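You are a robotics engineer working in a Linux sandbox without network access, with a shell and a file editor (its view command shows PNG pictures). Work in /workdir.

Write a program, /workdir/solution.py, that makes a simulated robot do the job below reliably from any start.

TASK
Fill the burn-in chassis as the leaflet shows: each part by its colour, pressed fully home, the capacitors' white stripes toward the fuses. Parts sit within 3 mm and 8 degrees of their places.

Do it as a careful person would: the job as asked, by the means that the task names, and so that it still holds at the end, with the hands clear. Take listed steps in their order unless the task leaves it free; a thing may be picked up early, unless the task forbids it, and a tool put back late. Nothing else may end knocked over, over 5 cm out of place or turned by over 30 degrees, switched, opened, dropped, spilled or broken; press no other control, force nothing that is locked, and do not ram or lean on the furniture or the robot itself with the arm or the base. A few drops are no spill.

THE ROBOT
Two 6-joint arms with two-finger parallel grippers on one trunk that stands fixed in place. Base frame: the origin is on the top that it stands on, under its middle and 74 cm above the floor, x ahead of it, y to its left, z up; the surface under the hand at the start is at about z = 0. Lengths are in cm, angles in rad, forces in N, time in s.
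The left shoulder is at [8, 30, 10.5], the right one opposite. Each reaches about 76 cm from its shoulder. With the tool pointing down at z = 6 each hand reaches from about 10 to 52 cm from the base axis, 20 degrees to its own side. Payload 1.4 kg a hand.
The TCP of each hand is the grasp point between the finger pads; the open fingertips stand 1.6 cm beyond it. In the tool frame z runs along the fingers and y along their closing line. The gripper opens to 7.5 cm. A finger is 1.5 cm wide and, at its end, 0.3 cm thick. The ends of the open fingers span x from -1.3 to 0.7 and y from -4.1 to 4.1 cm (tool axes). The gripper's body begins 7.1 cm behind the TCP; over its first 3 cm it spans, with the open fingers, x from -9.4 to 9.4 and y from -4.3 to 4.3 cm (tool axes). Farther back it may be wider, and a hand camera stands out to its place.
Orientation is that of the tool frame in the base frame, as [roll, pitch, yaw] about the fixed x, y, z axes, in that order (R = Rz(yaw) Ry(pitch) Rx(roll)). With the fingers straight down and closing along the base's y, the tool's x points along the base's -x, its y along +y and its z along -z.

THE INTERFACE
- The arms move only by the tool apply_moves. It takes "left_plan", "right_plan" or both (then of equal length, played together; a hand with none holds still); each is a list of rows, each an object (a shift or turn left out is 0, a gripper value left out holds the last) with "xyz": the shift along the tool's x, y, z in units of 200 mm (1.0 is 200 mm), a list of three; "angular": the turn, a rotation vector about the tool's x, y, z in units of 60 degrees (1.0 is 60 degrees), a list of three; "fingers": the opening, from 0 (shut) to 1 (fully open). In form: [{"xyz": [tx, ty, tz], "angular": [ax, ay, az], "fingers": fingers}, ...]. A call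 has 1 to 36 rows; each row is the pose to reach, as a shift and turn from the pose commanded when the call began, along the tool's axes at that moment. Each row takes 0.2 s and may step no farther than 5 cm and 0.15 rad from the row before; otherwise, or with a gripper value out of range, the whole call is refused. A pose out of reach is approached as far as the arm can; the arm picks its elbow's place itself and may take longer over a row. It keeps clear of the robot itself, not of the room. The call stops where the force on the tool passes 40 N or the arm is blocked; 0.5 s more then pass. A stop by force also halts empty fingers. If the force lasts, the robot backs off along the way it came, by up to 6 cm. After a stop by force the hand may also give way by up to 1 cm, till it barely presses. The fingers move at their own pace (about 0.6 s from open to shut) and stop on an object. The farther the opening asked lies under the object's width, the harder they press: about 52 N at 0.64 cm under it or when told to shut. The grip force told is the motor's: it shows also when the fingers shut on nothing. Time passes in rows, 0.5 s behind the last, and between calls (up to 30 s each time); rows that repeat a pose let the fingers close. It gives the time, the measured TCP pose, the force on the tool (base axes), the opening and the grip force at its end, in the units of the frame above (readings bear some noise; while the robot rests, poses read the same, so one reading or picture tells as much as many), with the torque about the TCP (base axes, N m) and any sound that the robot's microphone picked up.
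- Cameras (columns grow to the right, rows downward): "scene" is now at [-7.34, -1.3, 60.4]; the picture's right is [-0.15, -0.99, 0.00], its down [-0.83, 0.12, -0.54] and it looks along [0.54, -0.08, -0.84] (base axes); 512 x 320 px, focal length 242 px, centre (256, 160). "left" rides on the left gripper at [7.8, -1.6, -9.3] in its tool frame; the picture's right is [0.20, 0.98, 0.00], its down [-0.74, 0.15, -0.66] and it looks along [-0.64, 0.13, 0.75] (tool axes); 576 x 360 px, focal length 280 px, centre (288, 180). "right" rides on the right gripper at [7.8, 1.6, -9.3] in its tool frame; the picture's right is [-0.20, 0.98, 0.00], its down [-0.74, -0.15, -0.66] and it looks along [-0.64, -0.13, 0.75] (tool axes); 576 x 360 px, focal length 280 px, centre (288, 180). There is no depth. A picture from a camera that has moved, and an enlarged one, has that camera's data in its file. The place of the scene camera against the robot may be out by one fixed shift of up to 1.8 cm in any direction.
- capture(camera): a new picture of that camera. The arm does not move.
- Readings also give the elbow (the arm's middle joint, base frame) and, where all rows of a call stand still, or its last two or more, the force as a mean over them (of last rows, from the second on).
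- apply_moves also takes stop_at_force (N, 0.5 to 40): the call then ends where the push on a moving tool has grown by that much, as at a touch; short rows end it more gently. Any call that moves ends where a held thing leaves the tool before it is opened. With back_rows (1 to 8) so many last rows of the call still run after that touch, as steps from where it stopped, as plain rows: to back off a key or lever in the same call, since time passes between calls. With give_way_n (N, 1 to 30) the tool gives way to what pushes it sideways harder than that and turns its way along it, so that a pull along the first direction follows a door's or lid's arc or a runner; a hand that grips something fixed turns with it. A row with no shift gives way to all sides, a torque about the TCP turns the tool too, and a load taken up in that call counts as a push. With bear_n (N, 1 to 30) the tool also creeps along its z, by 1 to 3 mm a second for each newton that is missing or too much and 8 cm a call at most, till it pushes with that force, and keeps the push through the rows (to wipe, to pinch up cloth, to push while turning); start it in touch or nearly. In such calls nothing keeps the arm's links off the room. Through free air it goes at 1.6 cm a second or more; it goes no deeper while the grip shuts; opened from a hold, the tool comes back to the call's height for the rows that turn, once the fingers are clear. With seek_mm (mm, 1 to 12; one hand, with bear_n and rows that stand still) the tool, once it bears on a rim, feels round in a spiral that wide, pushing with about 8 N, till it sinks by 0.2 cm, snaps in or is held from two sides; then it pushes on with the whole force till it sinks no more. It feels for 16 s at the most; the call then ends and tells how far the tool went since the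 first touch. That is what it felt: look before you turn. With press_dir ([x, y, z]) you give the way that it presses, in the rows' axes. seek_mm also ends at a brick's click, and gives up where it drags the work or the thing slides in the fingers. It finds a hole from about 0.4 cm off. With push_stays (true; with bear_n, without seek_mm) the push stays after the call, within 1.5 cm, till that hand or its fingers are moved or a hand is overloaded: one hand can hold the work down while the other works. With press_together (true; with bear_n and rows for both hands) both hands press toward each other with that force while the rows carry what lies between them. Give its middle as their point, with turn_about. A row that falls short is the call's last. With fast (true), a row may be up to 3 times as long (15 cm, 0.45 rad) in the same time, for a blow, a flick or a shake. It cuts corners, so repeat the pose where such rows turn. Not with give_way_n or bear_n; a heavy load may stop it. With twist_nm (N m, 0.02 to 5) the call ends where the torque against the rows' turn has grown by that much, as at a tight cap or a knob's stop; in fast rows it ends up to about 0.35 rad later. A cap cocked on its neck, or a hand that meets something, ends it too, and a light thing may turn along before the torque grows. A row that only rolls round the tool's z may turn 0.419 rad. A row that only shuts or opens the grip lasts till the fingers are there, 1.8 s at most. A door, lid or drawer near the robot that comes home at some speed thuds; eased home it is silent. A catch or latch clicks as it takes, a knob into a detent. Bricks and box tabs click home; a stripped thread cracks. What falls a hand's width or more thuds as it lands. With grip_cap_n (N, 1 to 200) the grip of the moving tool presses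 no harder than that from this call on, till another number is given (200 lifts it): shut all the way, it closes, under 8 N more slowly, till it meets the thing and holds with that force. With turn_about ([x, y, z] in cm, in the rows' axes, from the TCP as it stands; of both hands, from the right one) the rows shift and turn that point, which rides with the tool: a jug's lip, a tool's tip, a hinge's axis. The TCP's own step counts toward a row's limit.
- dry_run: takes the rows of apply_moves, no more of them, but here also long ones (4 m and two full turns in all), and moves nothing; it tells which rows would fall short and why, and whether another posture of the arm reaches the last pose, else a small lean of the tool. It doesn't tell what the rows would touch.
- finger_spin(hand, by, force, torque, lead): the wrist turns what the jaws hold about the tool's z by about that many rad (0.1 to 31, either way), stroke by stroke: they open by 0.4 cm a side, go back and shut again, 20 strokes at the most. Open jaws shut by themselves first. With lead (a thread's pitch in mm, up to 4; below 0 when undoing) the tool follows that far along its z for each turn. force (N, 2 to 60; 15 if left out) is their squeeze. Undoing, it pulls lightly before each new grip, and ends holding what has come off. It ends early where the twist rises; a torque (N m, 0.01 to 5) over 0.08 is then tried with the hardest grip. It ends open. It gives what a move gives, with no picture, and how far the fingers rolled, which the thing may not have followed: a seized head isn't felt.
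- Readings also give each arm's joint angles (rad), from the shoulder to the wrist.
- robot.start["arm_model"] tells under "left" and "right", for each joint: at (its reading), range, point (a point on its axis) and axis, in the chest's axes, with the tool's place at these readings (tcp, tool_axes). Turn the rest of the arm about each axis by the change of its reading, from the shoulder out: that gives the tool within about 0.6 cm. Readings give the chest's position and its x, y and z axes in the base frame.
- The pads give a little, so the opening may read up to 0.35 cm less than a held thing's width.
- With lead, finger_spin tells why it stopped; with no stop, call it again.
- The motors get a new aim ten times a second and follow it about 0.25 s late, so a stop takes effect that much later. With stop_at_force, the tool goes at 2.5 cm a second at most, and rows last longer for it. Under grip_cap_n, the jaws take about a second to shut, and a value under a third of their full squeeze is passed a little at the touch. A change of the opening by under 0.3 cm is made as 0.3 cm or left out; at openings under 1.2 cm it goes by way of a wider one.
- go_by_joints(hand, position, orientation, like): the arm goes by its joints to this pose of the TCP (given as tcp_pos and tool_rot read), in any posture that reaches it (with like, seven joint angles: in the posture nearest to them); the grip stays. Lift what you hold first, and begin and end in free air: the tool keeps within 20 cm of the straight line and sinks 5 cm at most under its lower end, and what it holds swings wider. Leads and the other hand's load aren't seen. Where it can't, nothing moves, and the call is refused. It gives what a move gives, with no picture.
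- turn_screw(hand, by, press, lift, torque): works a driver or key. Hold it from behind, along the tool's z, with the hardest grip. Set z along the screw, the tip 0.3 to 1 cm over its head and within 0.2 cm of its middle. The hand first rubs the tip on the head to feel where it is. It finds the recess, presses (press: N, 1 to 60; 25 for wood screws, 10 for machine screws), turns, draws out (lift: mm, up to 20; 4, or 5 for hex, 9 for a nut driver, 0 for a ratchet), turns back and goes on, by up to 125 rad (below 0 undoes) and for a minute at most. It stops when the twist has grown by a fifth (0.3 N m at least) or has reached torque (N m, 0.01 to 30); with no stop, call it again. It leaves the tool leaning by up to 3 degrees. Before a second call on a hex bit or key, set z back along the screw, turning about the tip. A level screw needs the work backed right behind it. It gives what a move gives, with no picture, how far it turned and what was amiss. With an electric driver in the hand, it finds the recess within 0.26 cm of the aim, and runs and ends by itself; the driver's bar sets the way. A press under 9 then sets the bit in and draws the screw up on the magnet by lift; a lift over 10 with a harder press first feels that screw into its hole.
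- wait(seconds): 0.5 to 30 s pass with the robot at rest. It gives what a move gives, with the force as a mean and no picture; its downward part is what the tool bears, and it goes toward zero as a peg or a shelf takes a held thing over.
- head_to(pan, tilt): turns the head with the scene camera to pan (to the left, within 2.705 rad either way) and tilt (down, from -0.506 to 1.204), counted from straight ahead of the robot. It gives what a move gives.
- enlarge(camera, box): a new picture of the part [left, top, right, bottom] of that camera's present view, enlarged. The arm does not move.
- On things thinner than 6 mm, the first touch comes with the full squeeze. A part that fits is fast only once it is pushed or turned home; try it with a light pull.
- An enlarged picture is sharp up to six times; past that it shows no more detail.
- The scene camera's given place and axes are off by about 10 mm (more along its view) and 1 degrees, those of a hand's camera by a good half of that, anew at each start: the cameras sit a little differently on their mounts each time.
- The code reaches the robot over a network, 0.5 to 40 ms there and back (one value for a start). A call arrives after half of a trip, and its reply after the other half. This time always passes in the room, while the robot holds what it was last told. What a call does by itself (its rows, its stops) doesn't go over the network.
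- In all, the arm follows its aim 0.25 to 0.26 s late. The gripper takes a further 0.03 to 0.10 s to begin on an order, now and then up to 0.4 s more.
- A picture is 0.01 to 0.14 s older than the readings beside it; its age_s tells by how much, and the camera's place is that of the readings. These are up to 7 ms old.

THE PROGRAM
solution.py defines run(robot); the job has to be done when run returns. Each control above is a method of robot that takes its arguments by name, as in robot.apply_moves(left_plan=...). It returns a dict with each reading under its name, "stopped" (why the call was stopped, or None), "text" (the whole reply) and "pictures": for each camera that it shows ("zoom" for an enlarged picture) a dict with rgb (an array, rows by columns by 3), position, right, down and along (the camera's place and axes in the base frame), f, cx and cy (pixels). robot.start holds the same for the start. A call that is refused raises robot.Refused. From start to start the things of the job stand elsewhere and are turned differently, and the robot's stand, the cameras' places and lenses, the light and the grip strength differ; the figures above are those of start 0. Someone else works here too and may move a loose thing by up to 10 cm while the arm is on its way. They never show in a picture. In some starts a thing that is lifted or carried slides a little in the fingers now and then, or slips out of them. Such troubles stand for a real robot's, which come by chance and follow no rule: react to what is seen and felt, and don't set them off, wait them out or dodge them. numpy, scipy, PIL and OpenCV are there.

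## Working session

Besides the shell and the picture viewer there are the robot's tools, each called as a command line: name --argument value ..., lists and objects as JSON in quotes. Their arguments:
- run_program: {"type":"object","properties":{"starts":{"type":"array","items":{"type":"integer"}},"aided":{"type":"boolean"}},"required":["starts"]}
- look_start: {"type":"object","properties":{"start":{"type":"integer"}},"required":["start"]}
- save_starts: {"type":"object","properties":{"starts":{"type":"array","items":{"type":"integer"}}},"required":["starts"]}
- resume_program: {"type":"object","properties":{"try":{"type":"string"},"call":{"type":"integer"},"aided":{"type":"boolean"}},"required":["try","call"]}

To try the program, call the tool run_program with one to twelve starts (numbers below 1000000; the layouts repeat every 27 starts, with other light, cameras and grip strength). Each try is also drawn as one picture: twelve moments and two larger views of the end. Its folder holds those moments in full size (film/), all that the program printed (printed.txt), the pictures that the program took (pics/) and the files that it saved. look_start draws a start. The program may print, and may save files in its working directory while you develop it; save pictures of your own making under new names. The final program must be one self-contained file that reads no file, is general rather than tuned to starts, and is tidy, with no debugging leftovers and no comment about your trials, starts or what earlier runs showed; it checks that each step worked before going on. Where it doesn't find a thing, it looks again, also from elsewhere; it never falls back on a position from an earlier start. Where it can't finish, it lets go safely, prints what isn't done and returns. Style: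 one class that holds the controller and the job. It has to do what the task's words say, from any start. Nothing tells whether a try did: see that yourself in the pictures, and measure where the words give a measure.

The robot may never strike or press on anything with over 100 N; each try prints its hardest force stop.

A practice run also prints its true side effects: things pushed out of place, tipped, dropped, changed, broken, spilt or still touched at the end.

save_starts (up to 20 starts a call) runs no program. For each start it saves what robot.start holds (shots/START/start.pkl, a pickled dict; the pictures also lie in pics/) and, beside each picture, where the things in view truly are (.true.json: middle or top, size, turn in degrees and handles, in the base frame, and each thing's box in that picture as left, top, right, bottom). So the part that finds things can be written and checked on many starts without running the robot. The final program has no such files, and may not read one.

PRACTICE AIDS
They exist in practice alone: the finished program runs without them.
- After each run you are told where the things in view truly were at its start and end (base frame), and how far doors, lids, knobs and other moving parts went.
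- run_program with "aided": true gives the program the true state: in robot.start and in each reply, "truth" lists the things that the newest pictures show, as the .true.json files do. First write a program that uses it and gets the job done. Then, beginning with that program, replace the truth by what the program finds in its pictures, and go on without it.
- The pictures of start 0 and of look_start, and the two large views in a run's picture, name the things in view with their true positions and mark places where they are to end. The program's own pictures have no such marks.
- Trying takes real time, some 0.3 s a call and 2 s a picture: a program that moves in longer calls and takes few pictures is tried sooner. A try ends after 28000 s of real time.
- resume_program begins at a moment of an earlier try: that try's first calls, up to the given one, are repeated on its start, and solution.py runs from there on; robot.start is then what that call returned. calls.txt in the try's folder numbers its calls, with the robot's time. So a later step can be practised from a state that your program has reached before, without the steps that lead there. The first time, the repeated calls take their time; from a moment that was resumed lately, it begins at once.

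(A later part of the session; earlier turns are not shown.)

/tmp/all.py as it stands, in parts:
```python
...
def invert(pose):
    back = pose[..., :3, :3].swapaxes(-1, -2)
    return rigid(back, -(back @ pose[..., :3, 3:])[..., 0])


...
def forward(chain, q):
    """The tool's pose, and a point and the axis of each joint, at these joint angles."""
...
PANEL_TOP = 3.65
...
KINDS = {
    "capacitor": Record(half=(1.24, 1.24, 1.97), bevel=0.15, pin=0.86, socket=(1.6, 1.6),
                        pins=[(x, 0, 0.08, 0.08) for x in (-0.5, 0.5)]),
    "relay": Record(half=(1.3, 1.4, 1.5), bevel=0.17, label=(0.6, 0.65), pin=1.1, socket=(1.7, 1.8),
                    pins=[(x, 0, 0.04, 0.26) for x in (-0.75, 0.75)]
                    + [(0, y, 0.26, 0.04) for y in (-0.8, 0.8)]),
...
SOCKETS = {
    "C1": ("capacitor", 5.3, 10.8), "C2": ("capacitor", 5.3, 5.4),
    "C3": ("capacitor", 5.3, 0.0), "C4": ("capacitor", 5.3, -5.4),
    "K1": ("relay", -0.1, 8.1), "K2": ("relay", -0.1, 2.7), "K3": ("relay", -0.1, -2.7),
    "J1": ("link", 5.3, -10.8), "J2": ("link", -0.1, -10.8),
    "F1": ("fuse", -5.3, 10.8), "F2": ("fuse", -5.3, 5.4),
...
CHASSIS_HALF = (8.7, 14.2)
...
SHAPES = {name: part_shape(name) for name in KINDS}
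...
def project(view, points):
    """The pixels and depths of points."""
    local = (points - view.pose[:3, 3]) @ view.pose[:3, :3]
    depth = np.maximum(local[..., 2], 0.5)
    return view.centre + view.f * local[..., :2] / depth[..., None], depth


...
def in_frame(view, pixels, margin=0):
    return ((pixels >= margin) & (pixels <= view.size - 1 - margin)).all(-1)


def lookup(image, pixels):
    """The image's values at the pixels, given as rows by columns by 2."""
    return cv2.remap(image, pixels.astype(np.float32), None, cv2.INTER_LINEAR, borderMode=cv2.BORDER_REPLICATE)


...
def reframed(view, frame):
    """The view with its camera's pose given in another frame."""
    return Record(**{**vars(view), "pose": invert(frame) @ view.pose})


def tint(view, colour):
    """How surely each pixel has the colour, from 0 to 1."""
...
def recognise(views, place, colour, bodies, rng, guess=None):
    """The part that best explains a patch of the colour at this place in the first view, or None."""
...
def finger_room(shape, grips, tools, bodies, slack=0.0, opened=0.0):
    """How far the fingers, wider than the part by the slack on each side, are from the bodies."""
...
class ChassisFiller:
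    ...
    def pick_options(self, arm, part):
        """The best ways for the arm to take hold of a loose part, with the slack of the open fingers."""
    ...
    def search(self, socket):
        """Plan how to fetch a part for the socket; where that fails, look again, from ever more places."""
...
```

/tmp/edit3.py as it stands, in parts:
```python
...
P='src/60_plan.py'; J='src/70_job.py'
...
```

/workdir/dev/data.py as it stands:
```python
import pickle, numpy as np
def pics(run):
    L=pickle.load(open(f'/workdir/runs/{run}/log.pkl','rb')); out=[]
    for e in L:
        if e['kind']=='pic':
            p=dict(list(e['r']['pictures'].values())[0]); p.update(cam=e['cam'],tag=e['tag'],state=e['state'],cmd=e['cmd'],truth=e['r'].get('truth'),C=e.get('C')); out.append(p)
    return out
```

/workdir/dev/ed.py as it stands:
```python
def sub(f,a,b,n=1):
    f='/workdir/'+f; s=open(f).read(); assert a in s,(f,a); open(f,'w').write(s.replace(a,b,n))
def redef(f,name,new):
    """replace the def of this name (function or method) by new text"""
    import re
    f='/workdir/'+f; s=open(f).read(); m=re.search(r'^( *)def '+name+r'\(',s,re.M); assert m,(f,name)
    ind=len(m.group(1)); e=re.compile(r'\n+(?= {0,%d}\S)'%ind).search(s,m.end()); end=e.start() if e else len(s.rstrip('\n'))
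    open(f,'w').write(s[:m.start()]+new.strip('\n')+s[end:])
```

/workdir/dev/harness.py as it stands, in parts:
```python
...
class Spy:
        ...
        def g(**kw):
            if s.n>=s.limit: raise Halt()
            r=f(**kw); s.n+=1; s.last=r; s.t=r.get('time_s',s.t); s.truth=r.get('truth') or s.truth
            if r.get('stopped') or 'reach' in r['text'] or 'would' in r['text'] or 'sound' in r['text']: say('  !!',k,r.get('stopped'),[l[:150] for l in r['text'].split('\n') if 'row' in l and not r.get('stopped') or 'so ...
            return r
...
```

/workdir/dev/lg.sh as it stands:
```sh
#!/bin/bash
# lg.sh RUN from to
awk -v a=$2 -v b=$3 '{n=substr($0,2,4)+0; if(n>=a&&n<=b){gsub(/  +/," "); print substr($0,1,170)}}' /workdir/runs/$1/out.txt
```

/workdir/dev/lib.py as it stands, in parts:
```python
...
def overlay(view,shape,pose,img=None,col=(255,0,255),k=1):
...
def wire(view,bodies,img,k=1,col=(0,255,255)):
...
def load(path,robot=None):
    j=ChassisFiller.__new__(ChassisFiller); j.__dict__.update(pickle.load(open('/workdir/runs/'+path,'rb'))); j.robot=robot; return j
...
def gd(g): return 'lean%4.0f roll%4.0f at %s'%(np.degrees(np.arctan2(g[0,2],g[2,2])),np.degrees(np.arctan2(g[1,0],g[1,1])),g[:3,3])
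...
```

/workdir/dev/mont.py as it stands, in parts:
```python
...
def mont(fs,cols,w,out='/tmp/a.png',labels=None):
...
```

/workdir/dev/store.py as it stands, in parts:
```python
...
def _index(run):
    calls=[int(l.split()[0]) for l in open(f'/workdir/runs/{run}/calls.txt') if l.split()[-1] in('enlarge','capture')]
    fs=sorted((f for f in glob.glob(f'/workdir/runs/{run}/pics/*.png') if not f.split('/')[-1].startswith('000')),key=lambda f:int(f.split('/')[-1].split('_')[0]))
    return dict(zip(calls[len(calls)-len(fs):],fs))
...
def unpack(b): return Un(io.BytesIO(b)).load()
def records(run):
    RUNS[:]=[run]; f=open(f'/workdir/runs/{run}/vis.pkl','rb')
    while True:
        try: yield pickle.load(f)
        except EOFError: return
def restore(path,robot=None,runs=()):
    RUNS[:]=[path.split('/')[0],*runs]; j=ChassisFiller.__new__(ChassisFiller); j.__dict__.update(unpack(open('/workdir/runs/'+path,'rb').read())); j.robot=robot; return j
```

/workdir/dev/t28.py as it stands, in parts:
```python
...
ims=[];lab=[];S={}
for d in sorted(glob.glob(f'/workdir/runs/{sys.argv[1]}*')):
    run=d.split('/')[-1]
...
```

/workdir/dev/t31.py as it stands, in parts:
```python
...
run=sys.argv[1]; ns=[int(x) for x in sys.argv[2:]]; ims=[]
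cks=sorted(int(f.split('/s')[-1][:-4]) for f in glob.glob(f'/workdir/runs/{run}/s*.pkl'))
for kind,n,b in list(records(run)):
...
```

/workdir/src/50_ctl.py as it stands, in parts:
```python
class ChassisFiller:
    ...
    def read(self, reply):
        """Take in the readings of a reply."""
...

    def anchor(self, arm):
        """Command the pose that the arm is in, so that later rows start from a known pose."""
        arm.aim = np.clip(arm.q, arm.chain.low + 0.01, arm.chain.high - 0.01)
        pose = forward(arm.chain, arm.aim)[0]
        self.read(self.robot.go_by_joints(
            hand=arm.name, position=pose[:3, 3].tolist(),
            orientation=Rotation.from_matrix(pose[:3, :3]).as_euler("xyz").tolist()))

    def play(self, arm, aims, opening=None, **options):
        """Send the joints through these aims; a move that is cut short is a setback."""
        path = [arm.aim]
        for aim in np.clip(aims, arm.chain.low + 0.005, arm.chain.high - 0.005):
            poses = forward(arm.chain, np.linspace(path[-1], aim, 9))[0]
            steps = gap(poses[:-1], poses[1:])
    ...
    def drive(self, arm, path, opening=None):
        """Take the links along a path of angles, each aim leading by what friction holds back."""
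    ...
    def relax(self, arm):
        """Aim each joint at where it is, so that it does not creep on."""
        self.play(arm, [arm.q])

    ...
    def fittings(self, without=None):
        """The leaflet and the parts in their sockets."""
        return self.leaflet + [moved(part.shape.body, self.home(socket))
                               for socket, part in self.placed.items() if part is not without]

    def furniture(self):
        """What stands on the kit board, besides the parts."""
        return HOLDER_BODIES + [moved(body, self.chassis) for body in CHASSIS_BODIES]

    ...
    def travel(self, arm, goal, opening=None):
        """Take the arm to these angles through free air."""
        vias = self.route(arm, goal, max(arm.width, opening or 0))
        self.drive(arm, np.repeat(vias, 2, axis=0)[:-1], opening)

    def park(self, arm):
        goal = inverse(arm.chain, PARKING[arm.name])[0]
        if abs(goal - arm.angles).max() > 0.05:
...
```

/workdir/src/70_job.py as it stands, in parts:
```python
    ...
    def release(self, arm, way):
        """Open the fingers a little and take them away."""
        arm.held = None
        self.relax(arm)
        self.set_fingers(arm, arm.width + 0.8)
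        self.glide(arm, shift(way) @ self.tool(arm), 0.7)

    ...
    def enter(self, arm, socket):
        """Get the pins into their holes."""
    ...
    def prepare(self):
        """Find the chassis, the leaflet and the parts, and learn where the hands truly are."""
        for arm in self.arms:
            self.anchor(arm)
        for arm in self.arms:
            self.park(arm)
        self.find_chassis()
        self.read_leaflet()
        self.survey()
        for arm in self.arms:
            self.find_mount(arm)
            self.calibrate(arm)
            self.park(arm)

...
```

```bash
cd /workdir && cat dev/ed.py; cat dev/t8.py | head -20; python3 - <<'E'
import json,glob
f=sorted(glob.glob('/workdir/shots/5/**/*.true.json',recursive=True)); print(f)
d=json.load(open([x for x in f if 'scene' in x][0]))
d=d if isinstance(d,list) else d.get('things',d)
for t in d[:1]+d[7:9]: print(t)
E
```

```text
def sub(f,a,b,n=1):
    f='/workdir/'+f; s=open(f).read(); assert a in s,(f,a); open(f,'w').write(s.replace(a,b,n))
def redef(f,name,new):
    """replace the def of this name (function or method) by new text"""
    import re
    f='/workdir/'+f; s=open(f).read(); m=re.search(r'^( *)def '+name+r'\(',s,re.M); assert m,(f,name)
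    ind=len(m.group(1)); e=re.compile(r'\n+(?= {0,%d}\S)'%ind).search(s,m.end()); end=e.start() if e else len(s.rstrip('\n'))
    open(f,'w').write(s[:m.start()]+new.strip('\n')+s[end:])
exec(open('/workdir/dev/lib.py').read())
for run in sys.argv[1:]:
    j=load(run+'/state.pkl'); D=pickle.load(open(f'/workdir/runs/{run}/d.pkl','rb')); arm=j.arms[1]
    E={}
    prev=None
    for d in D:
        if d['cam'] is None: prev=None; continue
        T=d['cam']@invert(arm.mount); ang=d['q']-PLAY*d['sense']
        g=gap(j.tool(arm,ang),T)
        E.setdefault('abs',[]).append(g)
        if prev is not None:
            E.setdefault(d['tag']+' moved',[]).append(gap(prev[0],T))
            E.setdefault(d['tag']+' read-resid',[]).append(g-prev[1])
            if d['tag']=='move': E.setdefault('move miss',[]).append(gap(j.tool(arm,d['goal']),T)-prev[1]); E.setdefault('q miss',[]).append((ang-d['goal'])*[100,100,100,1000/57,1000/57,1000/57])
        prev=(T,g)
    for k,v in E.items(): v=np.array(v)*[10,10,10,57,57,57]; print(run,k,len(v),'mean',v.mean(0),'sd',v.std(0))
['/workdir/shots/5/pics/000_left.true.json', '/workdir/shots/5/pics/000_right.true.json', '/workdir/shots/5/pics/000_scene.true.json']
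{'name': 'blue plug-in capacitor', 'centre': [50.3, -0.9, 2.1], 'size': [2.5, 2.5, 4.8], 'yaw': -117.0, 'tilt': 90, 'foot_top_z': [0.8, 3.4], 'box': [164, 120, 174, 133]}
{'name': 'red shorting link', 'centre': [46.2, -49.0, 1.4], 'size': [3.1, 1.2, 4.2], 'yaw': -55.0, 'tilt': 90, 'foot_top_z': [0.8, 2.0]}
{'name': 'red shorting link', 'centre': [34.8, -39.6, 1.4], 'size': [3.1, 1.2, 4.2], 'yaw': 73.0, 'tilt': 90, 'foot_top_z': [0.8, 2.0], 'box': [285, 112, 295, 122]}
```

```bash
cd /workdir && cat > /tmp/p.py <<'E'
exec(open('/workdir/dev/ed.py').read())
redef('src/50_ctl.py','anchor','''
    def anchor(self, arm):
        """Command the pose that the arm is in, so that later rows start from a known pose."""
        arm.aim = np.clip(arm.q, arm.chain.low + 0.01, arm.chain.high - 0.01)
        pose = forward(arm.chain, arm.aim)[0]
        try:
            self.read(self.robot.go_by_joints(
                hand=arm.name, position=pose[:3, 3].tolist(),
                orientation=Rotation.from_matrix(pose[:3, :3]).as_euler("xyz").tolist()))
            arm.adrift = False
        except self.robot.Refused:
            arm.aim, arm.adrift = arm.q, True
''')
sub('src/50_ctl.py','''                self.anchor(arm)
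                raise RuntimeError(reply''','''                for each in self.arms:  # a stop changes the commanded pose of both hands
                    self.anchor(each)
                raise RuntimeError(reply''')
sub('src/50_ctl.py','''        self.drive(arm, np.repeat(vias, 2, axis=0)[:-1], opening)
''','''        self.drive(arm, np.repeat(vias, 2, axis=0)[:-1], opening)
        if arm.adrift:
            self.anchor(arm)
''')
sub('src/70_job.py','''        self.relax(arm)
        self.enter(arm, socket)''','''        self.anchor(arm)
        self.enter(arm, socket)''')
E
python3 /tmp/p.py; cat > dev/t32.py <<'E'
exec(open('/workdir/dev/lib.py').read())
def first(run): return restore(f'{run}/s%d.pkl'%min(int(f.split('/s')[-1][:-4]) for f in glob.glob(f'/workdir/runs/{run}/s*.pkl')))
for d in sorted(glob.glob(f'/workdir/runs/{sys.argv[1]}*')):
    run=d.split('/')[-1]; j=first(run); allp=list(j.loose); print(run,len(allp))
    for k,name in enumerate(KINDS):
        j.loose=[p for p in allp if list(KINDS).index(p.shape.name)>=k]
        j.placed={s:Record(shape=SHAPES[v[0]]) for s,v in SOCKETS.items() if list(KINDS).index(v[0])<k}
        for p in [p for p in j.loose if p.shape.name==name]:
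            best=None
            for arm in j.arms:
                o=j.pick_options(arm,p)
                if o and (best is None or o.costs[0]<best[0]): best=(o.costs[0],arm.name[0],o.grips[0],o.slacks[0])
            if best is None or best[0]>1.4:
                s='NONE'
                if best: s='%.1f %s %s slack %.1f room %.2f'%(best[0],best[1],gd(best[2]),best[3],finger_room(p.shape,best[2][None],(p.pose@invert(best[2]))[None],j.furniture()+j.fittings(),best[3])[0])
                print('  ',p.colour[:3],name[:3],p.pose[:3,3].round(1),p.pose[:3,2].round(1),'m%.2f'%(p.merit/p.shape.area),s)
E
python3 dev/t32.py 031
```

```text
031_start13 13
031_start16 13
   red lin [  5.7 -26.    1.6] [ 0.1  1.  -0. ] m1.03 NONE
031_start23 13
   blu cap [ 4.  18.5  2. ] [ 0.  1. -0.] m0.84 3.1 r lean -60 roll   0 at [-0.77  0.    2.04] slack 0.5 room -0.03
   bro cap [ 4.2 24.6  2. ] [ 0. -1. -0.] m0.74 2.7 l lean  60 roll-135 at [0.77 0.   2.04] slack 0.5 room 0.11
   blu cap [ 12.3 -24.4   2.1] [-0.2 -1.   0. ] m0.79 3.4 r lean -75 roll-105 at [-0.86  0.    1.68] slack 0.3 room -0.20
   blu fus [-5.6 21.3  2.5] [ 0.   0.3 -0.9] m0.92 1.8 l lean  45 roll 180 at [0.36 0.   1.81] slack 0.3 room 0.18
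031_start25 13
031_start27 13
   blu fus [-10.4  27.4   1.6] [-0.5 -0.9 -0.1] m1.51 3.0 l lean-105 roll   0 at [0.49 0.   1.43] slack 0.3 room -0.13
031_start3 13
   bro cap [ 4.3 25.6  2.1] [ 0.2  1.  -0. ] m0.83 2.1 l lean-120 roll -90 at [0.77 0.   2.04] slack 0.3 room 0.06
031_start5 13
   bro cap [ 12.3 -19.2   2.3] [ 0.1  1.  -0. ] m0.56 3.4 r lean -90 roll-105 at [-0.89  0.    1.6 ] slack 0.8 room -0.17
031_start8 13
   blu cap [12.2 21.1  2. ] [-0.3  0.9  0. ] m0.97 2.7 l lean 120 roll 180 at [-0.77  0.    2.04] slack 0.3 room -0.03
   blu cap [  4.4 -26.2   2. ] [0.2 1.  0. ] m1.11 2.3 r lean 105 roll  75 at [-0.86  0.    1.68] slack 0.3 room 0.04
```

```bash
cd /workdir && grep -n "PICK K\|no part\|longer\|not lie\|located ora\|look_closer" runs/031_start3/out.txt | cut -d: -f2- | tr -s ' ' | cut -c1-125 | awk 'NR<22'; echo; grep "PICK J\|no part\|longer\|not lie\|located red\|not close" runs/031_start5/out.txt | tr -s ' ' | cut -c1-125 | awk 'NR<26'
```

```text
[ 325 440.8] PICK K1 right orange [ 1.13 -19.02 4.1 ] cost 0.06 onward 0.04 lean 15 roll 180 at [0. 0. 1.3] tilt 14 open 4.4
[ 327 445.7] located orange relay [ 1.04 -19.08 4.2 ] [-0. -0.01 -1. ] m 1.32 err [ 0.04 -0.09 0.05]
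[ 374 498.2] PICK K2 left orange [-5.64 31.37 2.17] cost 1.12 onward 1.12 lean -90 roll 180 at [0.68 0. 0.8 ] tilt 6 open 4.4
[ 377 506.8] located orange relay [-5.72 31.73 2.09] [ 0.85 0.53 -0.01] m 1.12 err [-0.05 0.42 -0.01]
[ 445 589.0] look_closer [11.82 10.49 2.6 ]
[ 448 594.8] PICK K3 right orange [12.19 10.83 2.31] cost 3.66 onward 3.05 lean -60 roll -90 at [-0.58 0. 1.94] tilt 31 open 
[ 451 606.9] ** Setback: a part is no longer where it was
[ 483 645.7] PICK K3 right orange [11.95 10.46 2.46] cost 3.57 onward 3.05 lean 105 roll 180 at [-0.65 0. 1.62] tilt 22 open 
[ 486 656.1] ** Setback: a part is no longer where it was
[ 525 709.1] look_closer [12.05 10.5 2.39]
[ 528 713.1] look_closer [ 8. 22. 1.]
[ 531 715.8] look_closer [ 8. -22. 1.]
[ 535 722.8] look_closer [ 8. 36. 1.]
[ 539 728.8] PICK K3 right orange [10.9 12.24 2.77] cost 4.65 onward 2.82 lean 120 roll 180 at [-0.58 0. 1.79] tilt 26 open 3
[ 542 738.5] ** Setback: a part is no longer where it was
[ 579 789.5] look_closer [ 8. 22. 1.]
[ 584 793.4] look_closer [ 8. -22. 1.]
[ 588 801.2] look_closer [ 8. 36. 1.]
[ 591 807.5] look_closer [ 8. -36. 1.]
[ 595 812.9] look_closer [8. 0. 1.]
[ 598 820.3] look_closer [-6. 22. 1.]

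[ 317 483.4] ** Setback: a part is no longer where it was
[ 358 540.8] ** Setback: the part does not lie as it seemed to
[ 518 801.5] ** Setback: no part for C3 is found within reach
[ 558 848.2] ** Setback: the fingers did not close on the part
[ 581 883.5] ** Setback: the part does not lie as it seemed to
[ 619 932.3] ** Setback: the fingers did not close on the part
[ 850 1230.2] ** Setback: a part is no longer where it was
[ 934 1343.3] PICK J1 right red [ 7.89 -33.23 1.71] cost 4.07 onward 3.81 lean 90 roll 0 at [0.58 0. 1.1 ] tilt 4 open 4.7
[ 937 1353.6] ** Setback: a part is no longer where it was
[ 956 1375.2] PICK J1 right red [ 1.2 -31.34 1.5 ] cost 4.07 onward 3.56 lean 60 roll 180 at [0.5 0. 1.59] tilt 30 open 4.7
[ 958 1380.6] located red link [ 1.19 -31.37 1.41] [0.82 0.57 0. ] m 1.05 err [ 0.05 -0.02 0.01]
[1122 1621.3] ** Setback: no part for J2 is found within reach
[1150 1650.8] PICK J2 right red [ -4.24 -23. 2.66] cost 3.82 onward 3.17 lean 75 roll 90 at [0.56 0. 1.25] tilt 16 open 1.8
[1152 1655.8] located red link [ -3.35 -23.4 1.34] [ 0.95 -0.3 0. ] m 0.78 err [ 0.11 -0.04 -0.06]
[1152 1655.8] ** Setback: the part does not lie as it seemed to
[1182 1690.7] PICK J2 right red [ -3.47 -23.37 1.49] cost 3.93 onward 3.56 lean 90 roll 0 at [0.58 0. 1.1 ] tilt 2 open 4.1
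[1184 1695.3] located red link [ -3.42 -23.4 1.49] [ 0.95 -0.31 0. ] m 0.96 err [ 0.04 -0.05 0.09]
[1184 1695.3] ** Setback: the part does not lie as it seemed to
[1265 1826.2] ** Setback: no part for J2 is found within reach
[1300 1867.1] PICK J2 right red [ -2.95 -22.62 1.31] cost 8.14 onward 3.82 lean -60 roll 0 at [-0.5 0. 1.89] tilt 30 open 3.7
```

```bash
cd /workdir && cat > dev/t33.py <<'E'
# pictures at the setbacks whose text matches
exec(open('/workdir/dev/lib.py').read())
import re
fs=[];lab=[]
for d in sorted(glob.glob(f'/workdir/runs/{sys.argv[1]}*')):
    run=d.split('/')[-1]
    for l in open(d+'/out.txt'):
        if '**' in l and re.search(sys.argv[2],l):
            n=int(l[1:5]); k=max(x for x in _index(run) if x<=n); fs.append(_index(run)[k]); lab.append(f'{run[9:]}@{n} '+l.split('Setback:')[-1][10:26])
a=int(sys.argv[3]) if len(sys.argv)>3 else 0
print(len(fs)); mont(fs[a:a+30],6,320,labels=lab[a:a+30])
E
python3 dev/t33.py 031 "no longer|not lie|different"
```

```text
27
```

View /tmp/a.png

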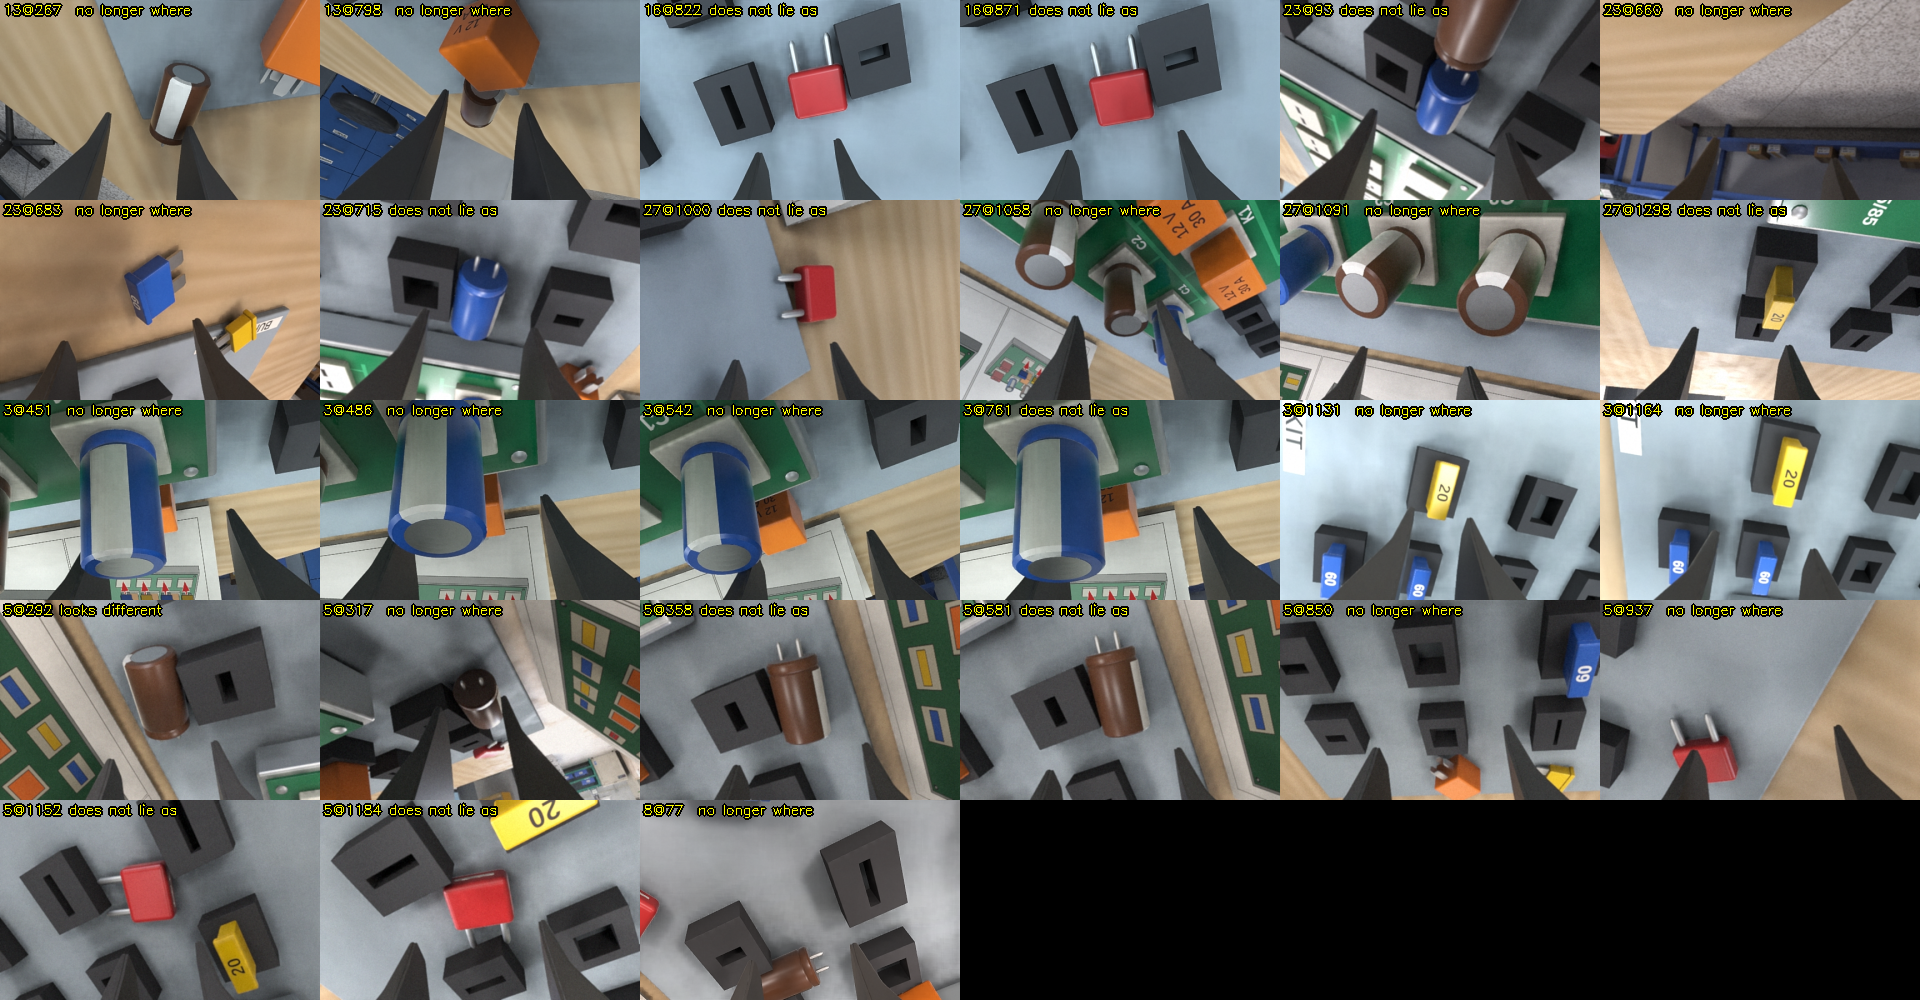

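```bash
cd /workdir && cat > dev/t34.py <<'E'
# re-run recognise at RUN:n ...
exec(open('/workdir/dev/lib.py').read())
ims=[]
for a in sys.argv[1:]:
    run,m=a.split(':')
    for kind,n,b in list(records(run)):
        if kind=='recognise' and n==int(m):
            r=unpack(b); args=unpack(r['args']); views,place,colour,bodies=args[:4]; guess=args[4] if len(args)>4 else None
            p=recognise(views,place,colour,bodies,np.random.default_rng(0),guess)
            print(a,place,colour,'guess',None if guess is None else guess[:3,2],'was',None if r['out'] is None else (r['out'][:3,3],r['out'][:3,2]),'now',p and (p.shape.name,p.pose[:3,3],p.pose[:3,2],'%.2f'%(p.merit/p.shape.area)))
            for v in views:
                img=wire(v,bodies,overlay(v,p.shape,p.pose) if p else (v.rgb[...,::-1]*255).clip(0,255).astype(np.uint8).copy()); ims.append(img)
            ims.append(cv2.cvtColor((tint(views[0],colour)*255).astype(np.uint8),cv2.COLOR_GRAY2BGR))
mont(ims,6,320)
E
python3 dev/t34.py 031_start3:1164 031_start27:1298 031_start23:683 031_start27:1000; dev/lg.sh 031_start3 1124 1131 | cut -c1-120
```

```text
031_start3:1164 [-8.42 24.74  6.12] yellow guess [ 0.05  0.02 -1.  ] was None now ('fuse', array([-7.24, 25.89,  5.08]), array([ 0.01,  0.  , -1.  ]), '0.74')
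031_start27:1298 [ -7.72 -18.33   4.41] yellow guess [ 0.05 -0.06 -1.  ] was (array([ -6.74, -18.63,   4.02]), array([ 0.01, -0.02, -1.  ])) now ('fuse', array([ -6.76, -18.53,   4.07]), array([ 0.02, -0.01, -1.  ]), '0.83')
031_start23:683 [-20.87  19.     1.31] blue guess [0.88 0.47 0.  ] was (array([-21.96,  18.05,   1.66]), array([0.84, 0.14, 0.53])) now None
031_start27:1000 [ 14.97 -31.91   1.83] red guess [ 0.22  0.97 -0.11] was (array([ 16.81, -32.19,   1.28]), array([-0.87,  0.19,  0.46])) now ('link', array([ 16.4 , -32.02,   1.36]), array([-0.1 ,  0.01,  1.  ]), '0.45')
[1126 1566.2] located yellow fuse [-7.08 25.47 4.51] [ 0.02 -0.97 0.26] m 0.50 err [-0.06 -0.59 1.56]
[1131 1572.6] ** Setback: a part is no longer where it was
```

View /tmp/a.png

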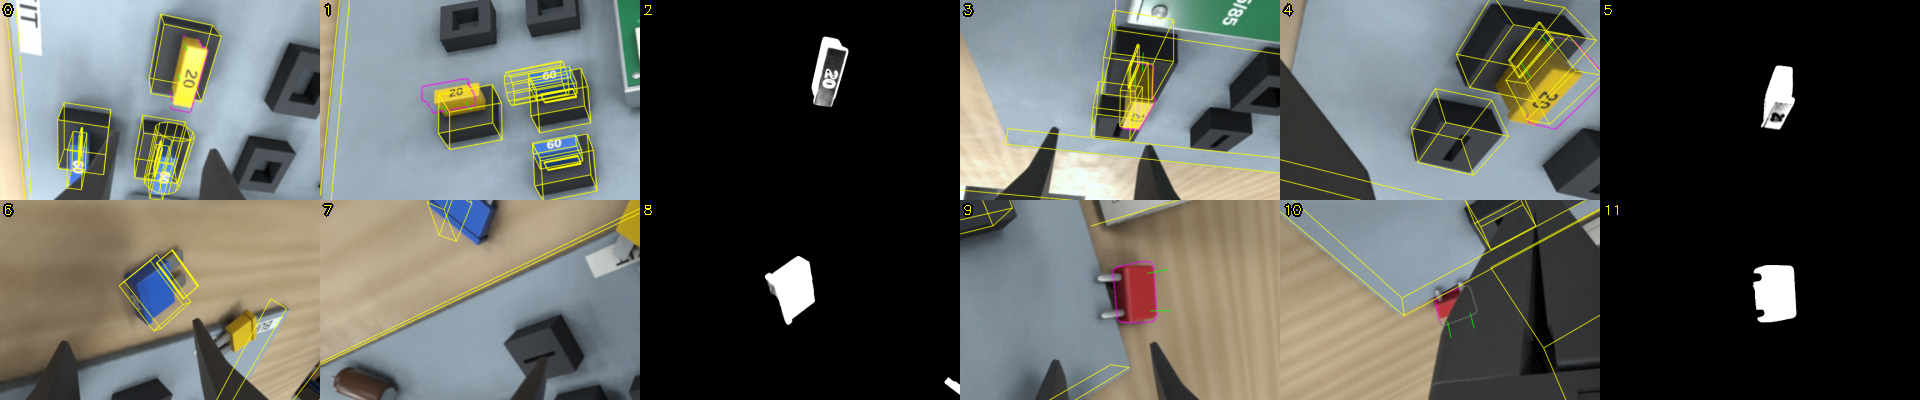

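```bash
cd /workdir
cat > /tmp/e.py <<'E'
exec(open('/workdir/dev/lib.py').read())
rows=[]
for run in ('031_start3','031_start16','031_start5'):
    R=[b for kind,n,b in records(run) if kind=='align'][:60:3]
    for b in R:
        r=unpack(b); 
        if r['eye']=='scene' or len(r['fits'][0])<2: continue
        v=reframed(r['view'],r['after']); cam=v.pose[:3,3]
        for ax,sg in product((0,1),(-1,1)):
            for t in np.linspace(-.8,.8,9):
                s=np.arange(-1,.4,.01)+CHASSIS_HALF[ax]; P=np.zeros((len(s),3)); P[:,ax]=s*sg; P[:,1-ax]=t*CHASSIS_HALF[1-ax]; P[:,2]=PANEL_TOP
                uv,z=project(v,P)
                if not in_frame(v,uv,3).all() or z.max()>25: continue
                c=lookup(v.rgb,uv[None])[0]; g=lookup(tint(v,'green'),uv[None])[0]; w=lookup(tint(v,'white'),uv[None])[0]
                if g[:30].min()<.9: continue
                d=np.diff(c.sum(1)); k=d.argmax()
                if d[k]>.01: rows.append((ax,sg,s[k],(s[k]-cam[ax]*sg)/(cam[2]-PANEL_TOP),w[min(k+12,len(w)-1)]))
R=np.array(rows)
for ax,sg in product((0,1),(-1,1)):
    m=R[(R[:,0]==ax)&(R[:,1]==sg)]; f=least_squares(lambda p:m[:,2]-p[0]-p[1]*m[:,3],[8,0],loss='cauchy',f_scale=.03)
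    print(ax,sg,len(m),f.x.round(3),np.median(abs(f.fun)).round(3),np.ptp(m[:,3]).round(2),np.median(m[:,4]))
E
python3 /tmp/e.py
```

```text
0 -1 77 [ 8.21 -0.1 ] 0.025 0.71 0.993994414806366
0 1 158 [ 8.38 -0.05] 0.023 1.3 0.92787104845047
1 -1 58 [13.81 -0.09] 0.019 2.42 0.9575111865997314
1 1 80 [13.82 -0.09] 0.021 2.12 0.9614732563495636
```

```bash
cd /workdir && wc src/*.py && cat dev/mk.sh
```

```text
    18    121    704 src/00_head.py
   183    915   7325 src/10_geom.py
   206   1417  10272 src/20_models.py
   102    781   5091 src/25_hand.py
   370   2564  19571 src/30_vision.py
   126    825   6548 src/35_find.py
   163   1083   8139 src/40_plan.py
   242   1432  12452 src/50_ctl.py
   210   1214  11542 src/55_cal.py
   175   1305  11450 src/60_plan.py
   428   2246  20796 src/70_job.py
     4      3     50 src/90_run.py
  2227  13906 113940 total
#!/bin/bash
cd /workdir; if [ -z "$1" ]; then cat src/*.py > solution.py; else cat src/*.py dev/store.py dev/harness.py "$@" > solution.py; fi; python3 -m py_compile solution.py
```

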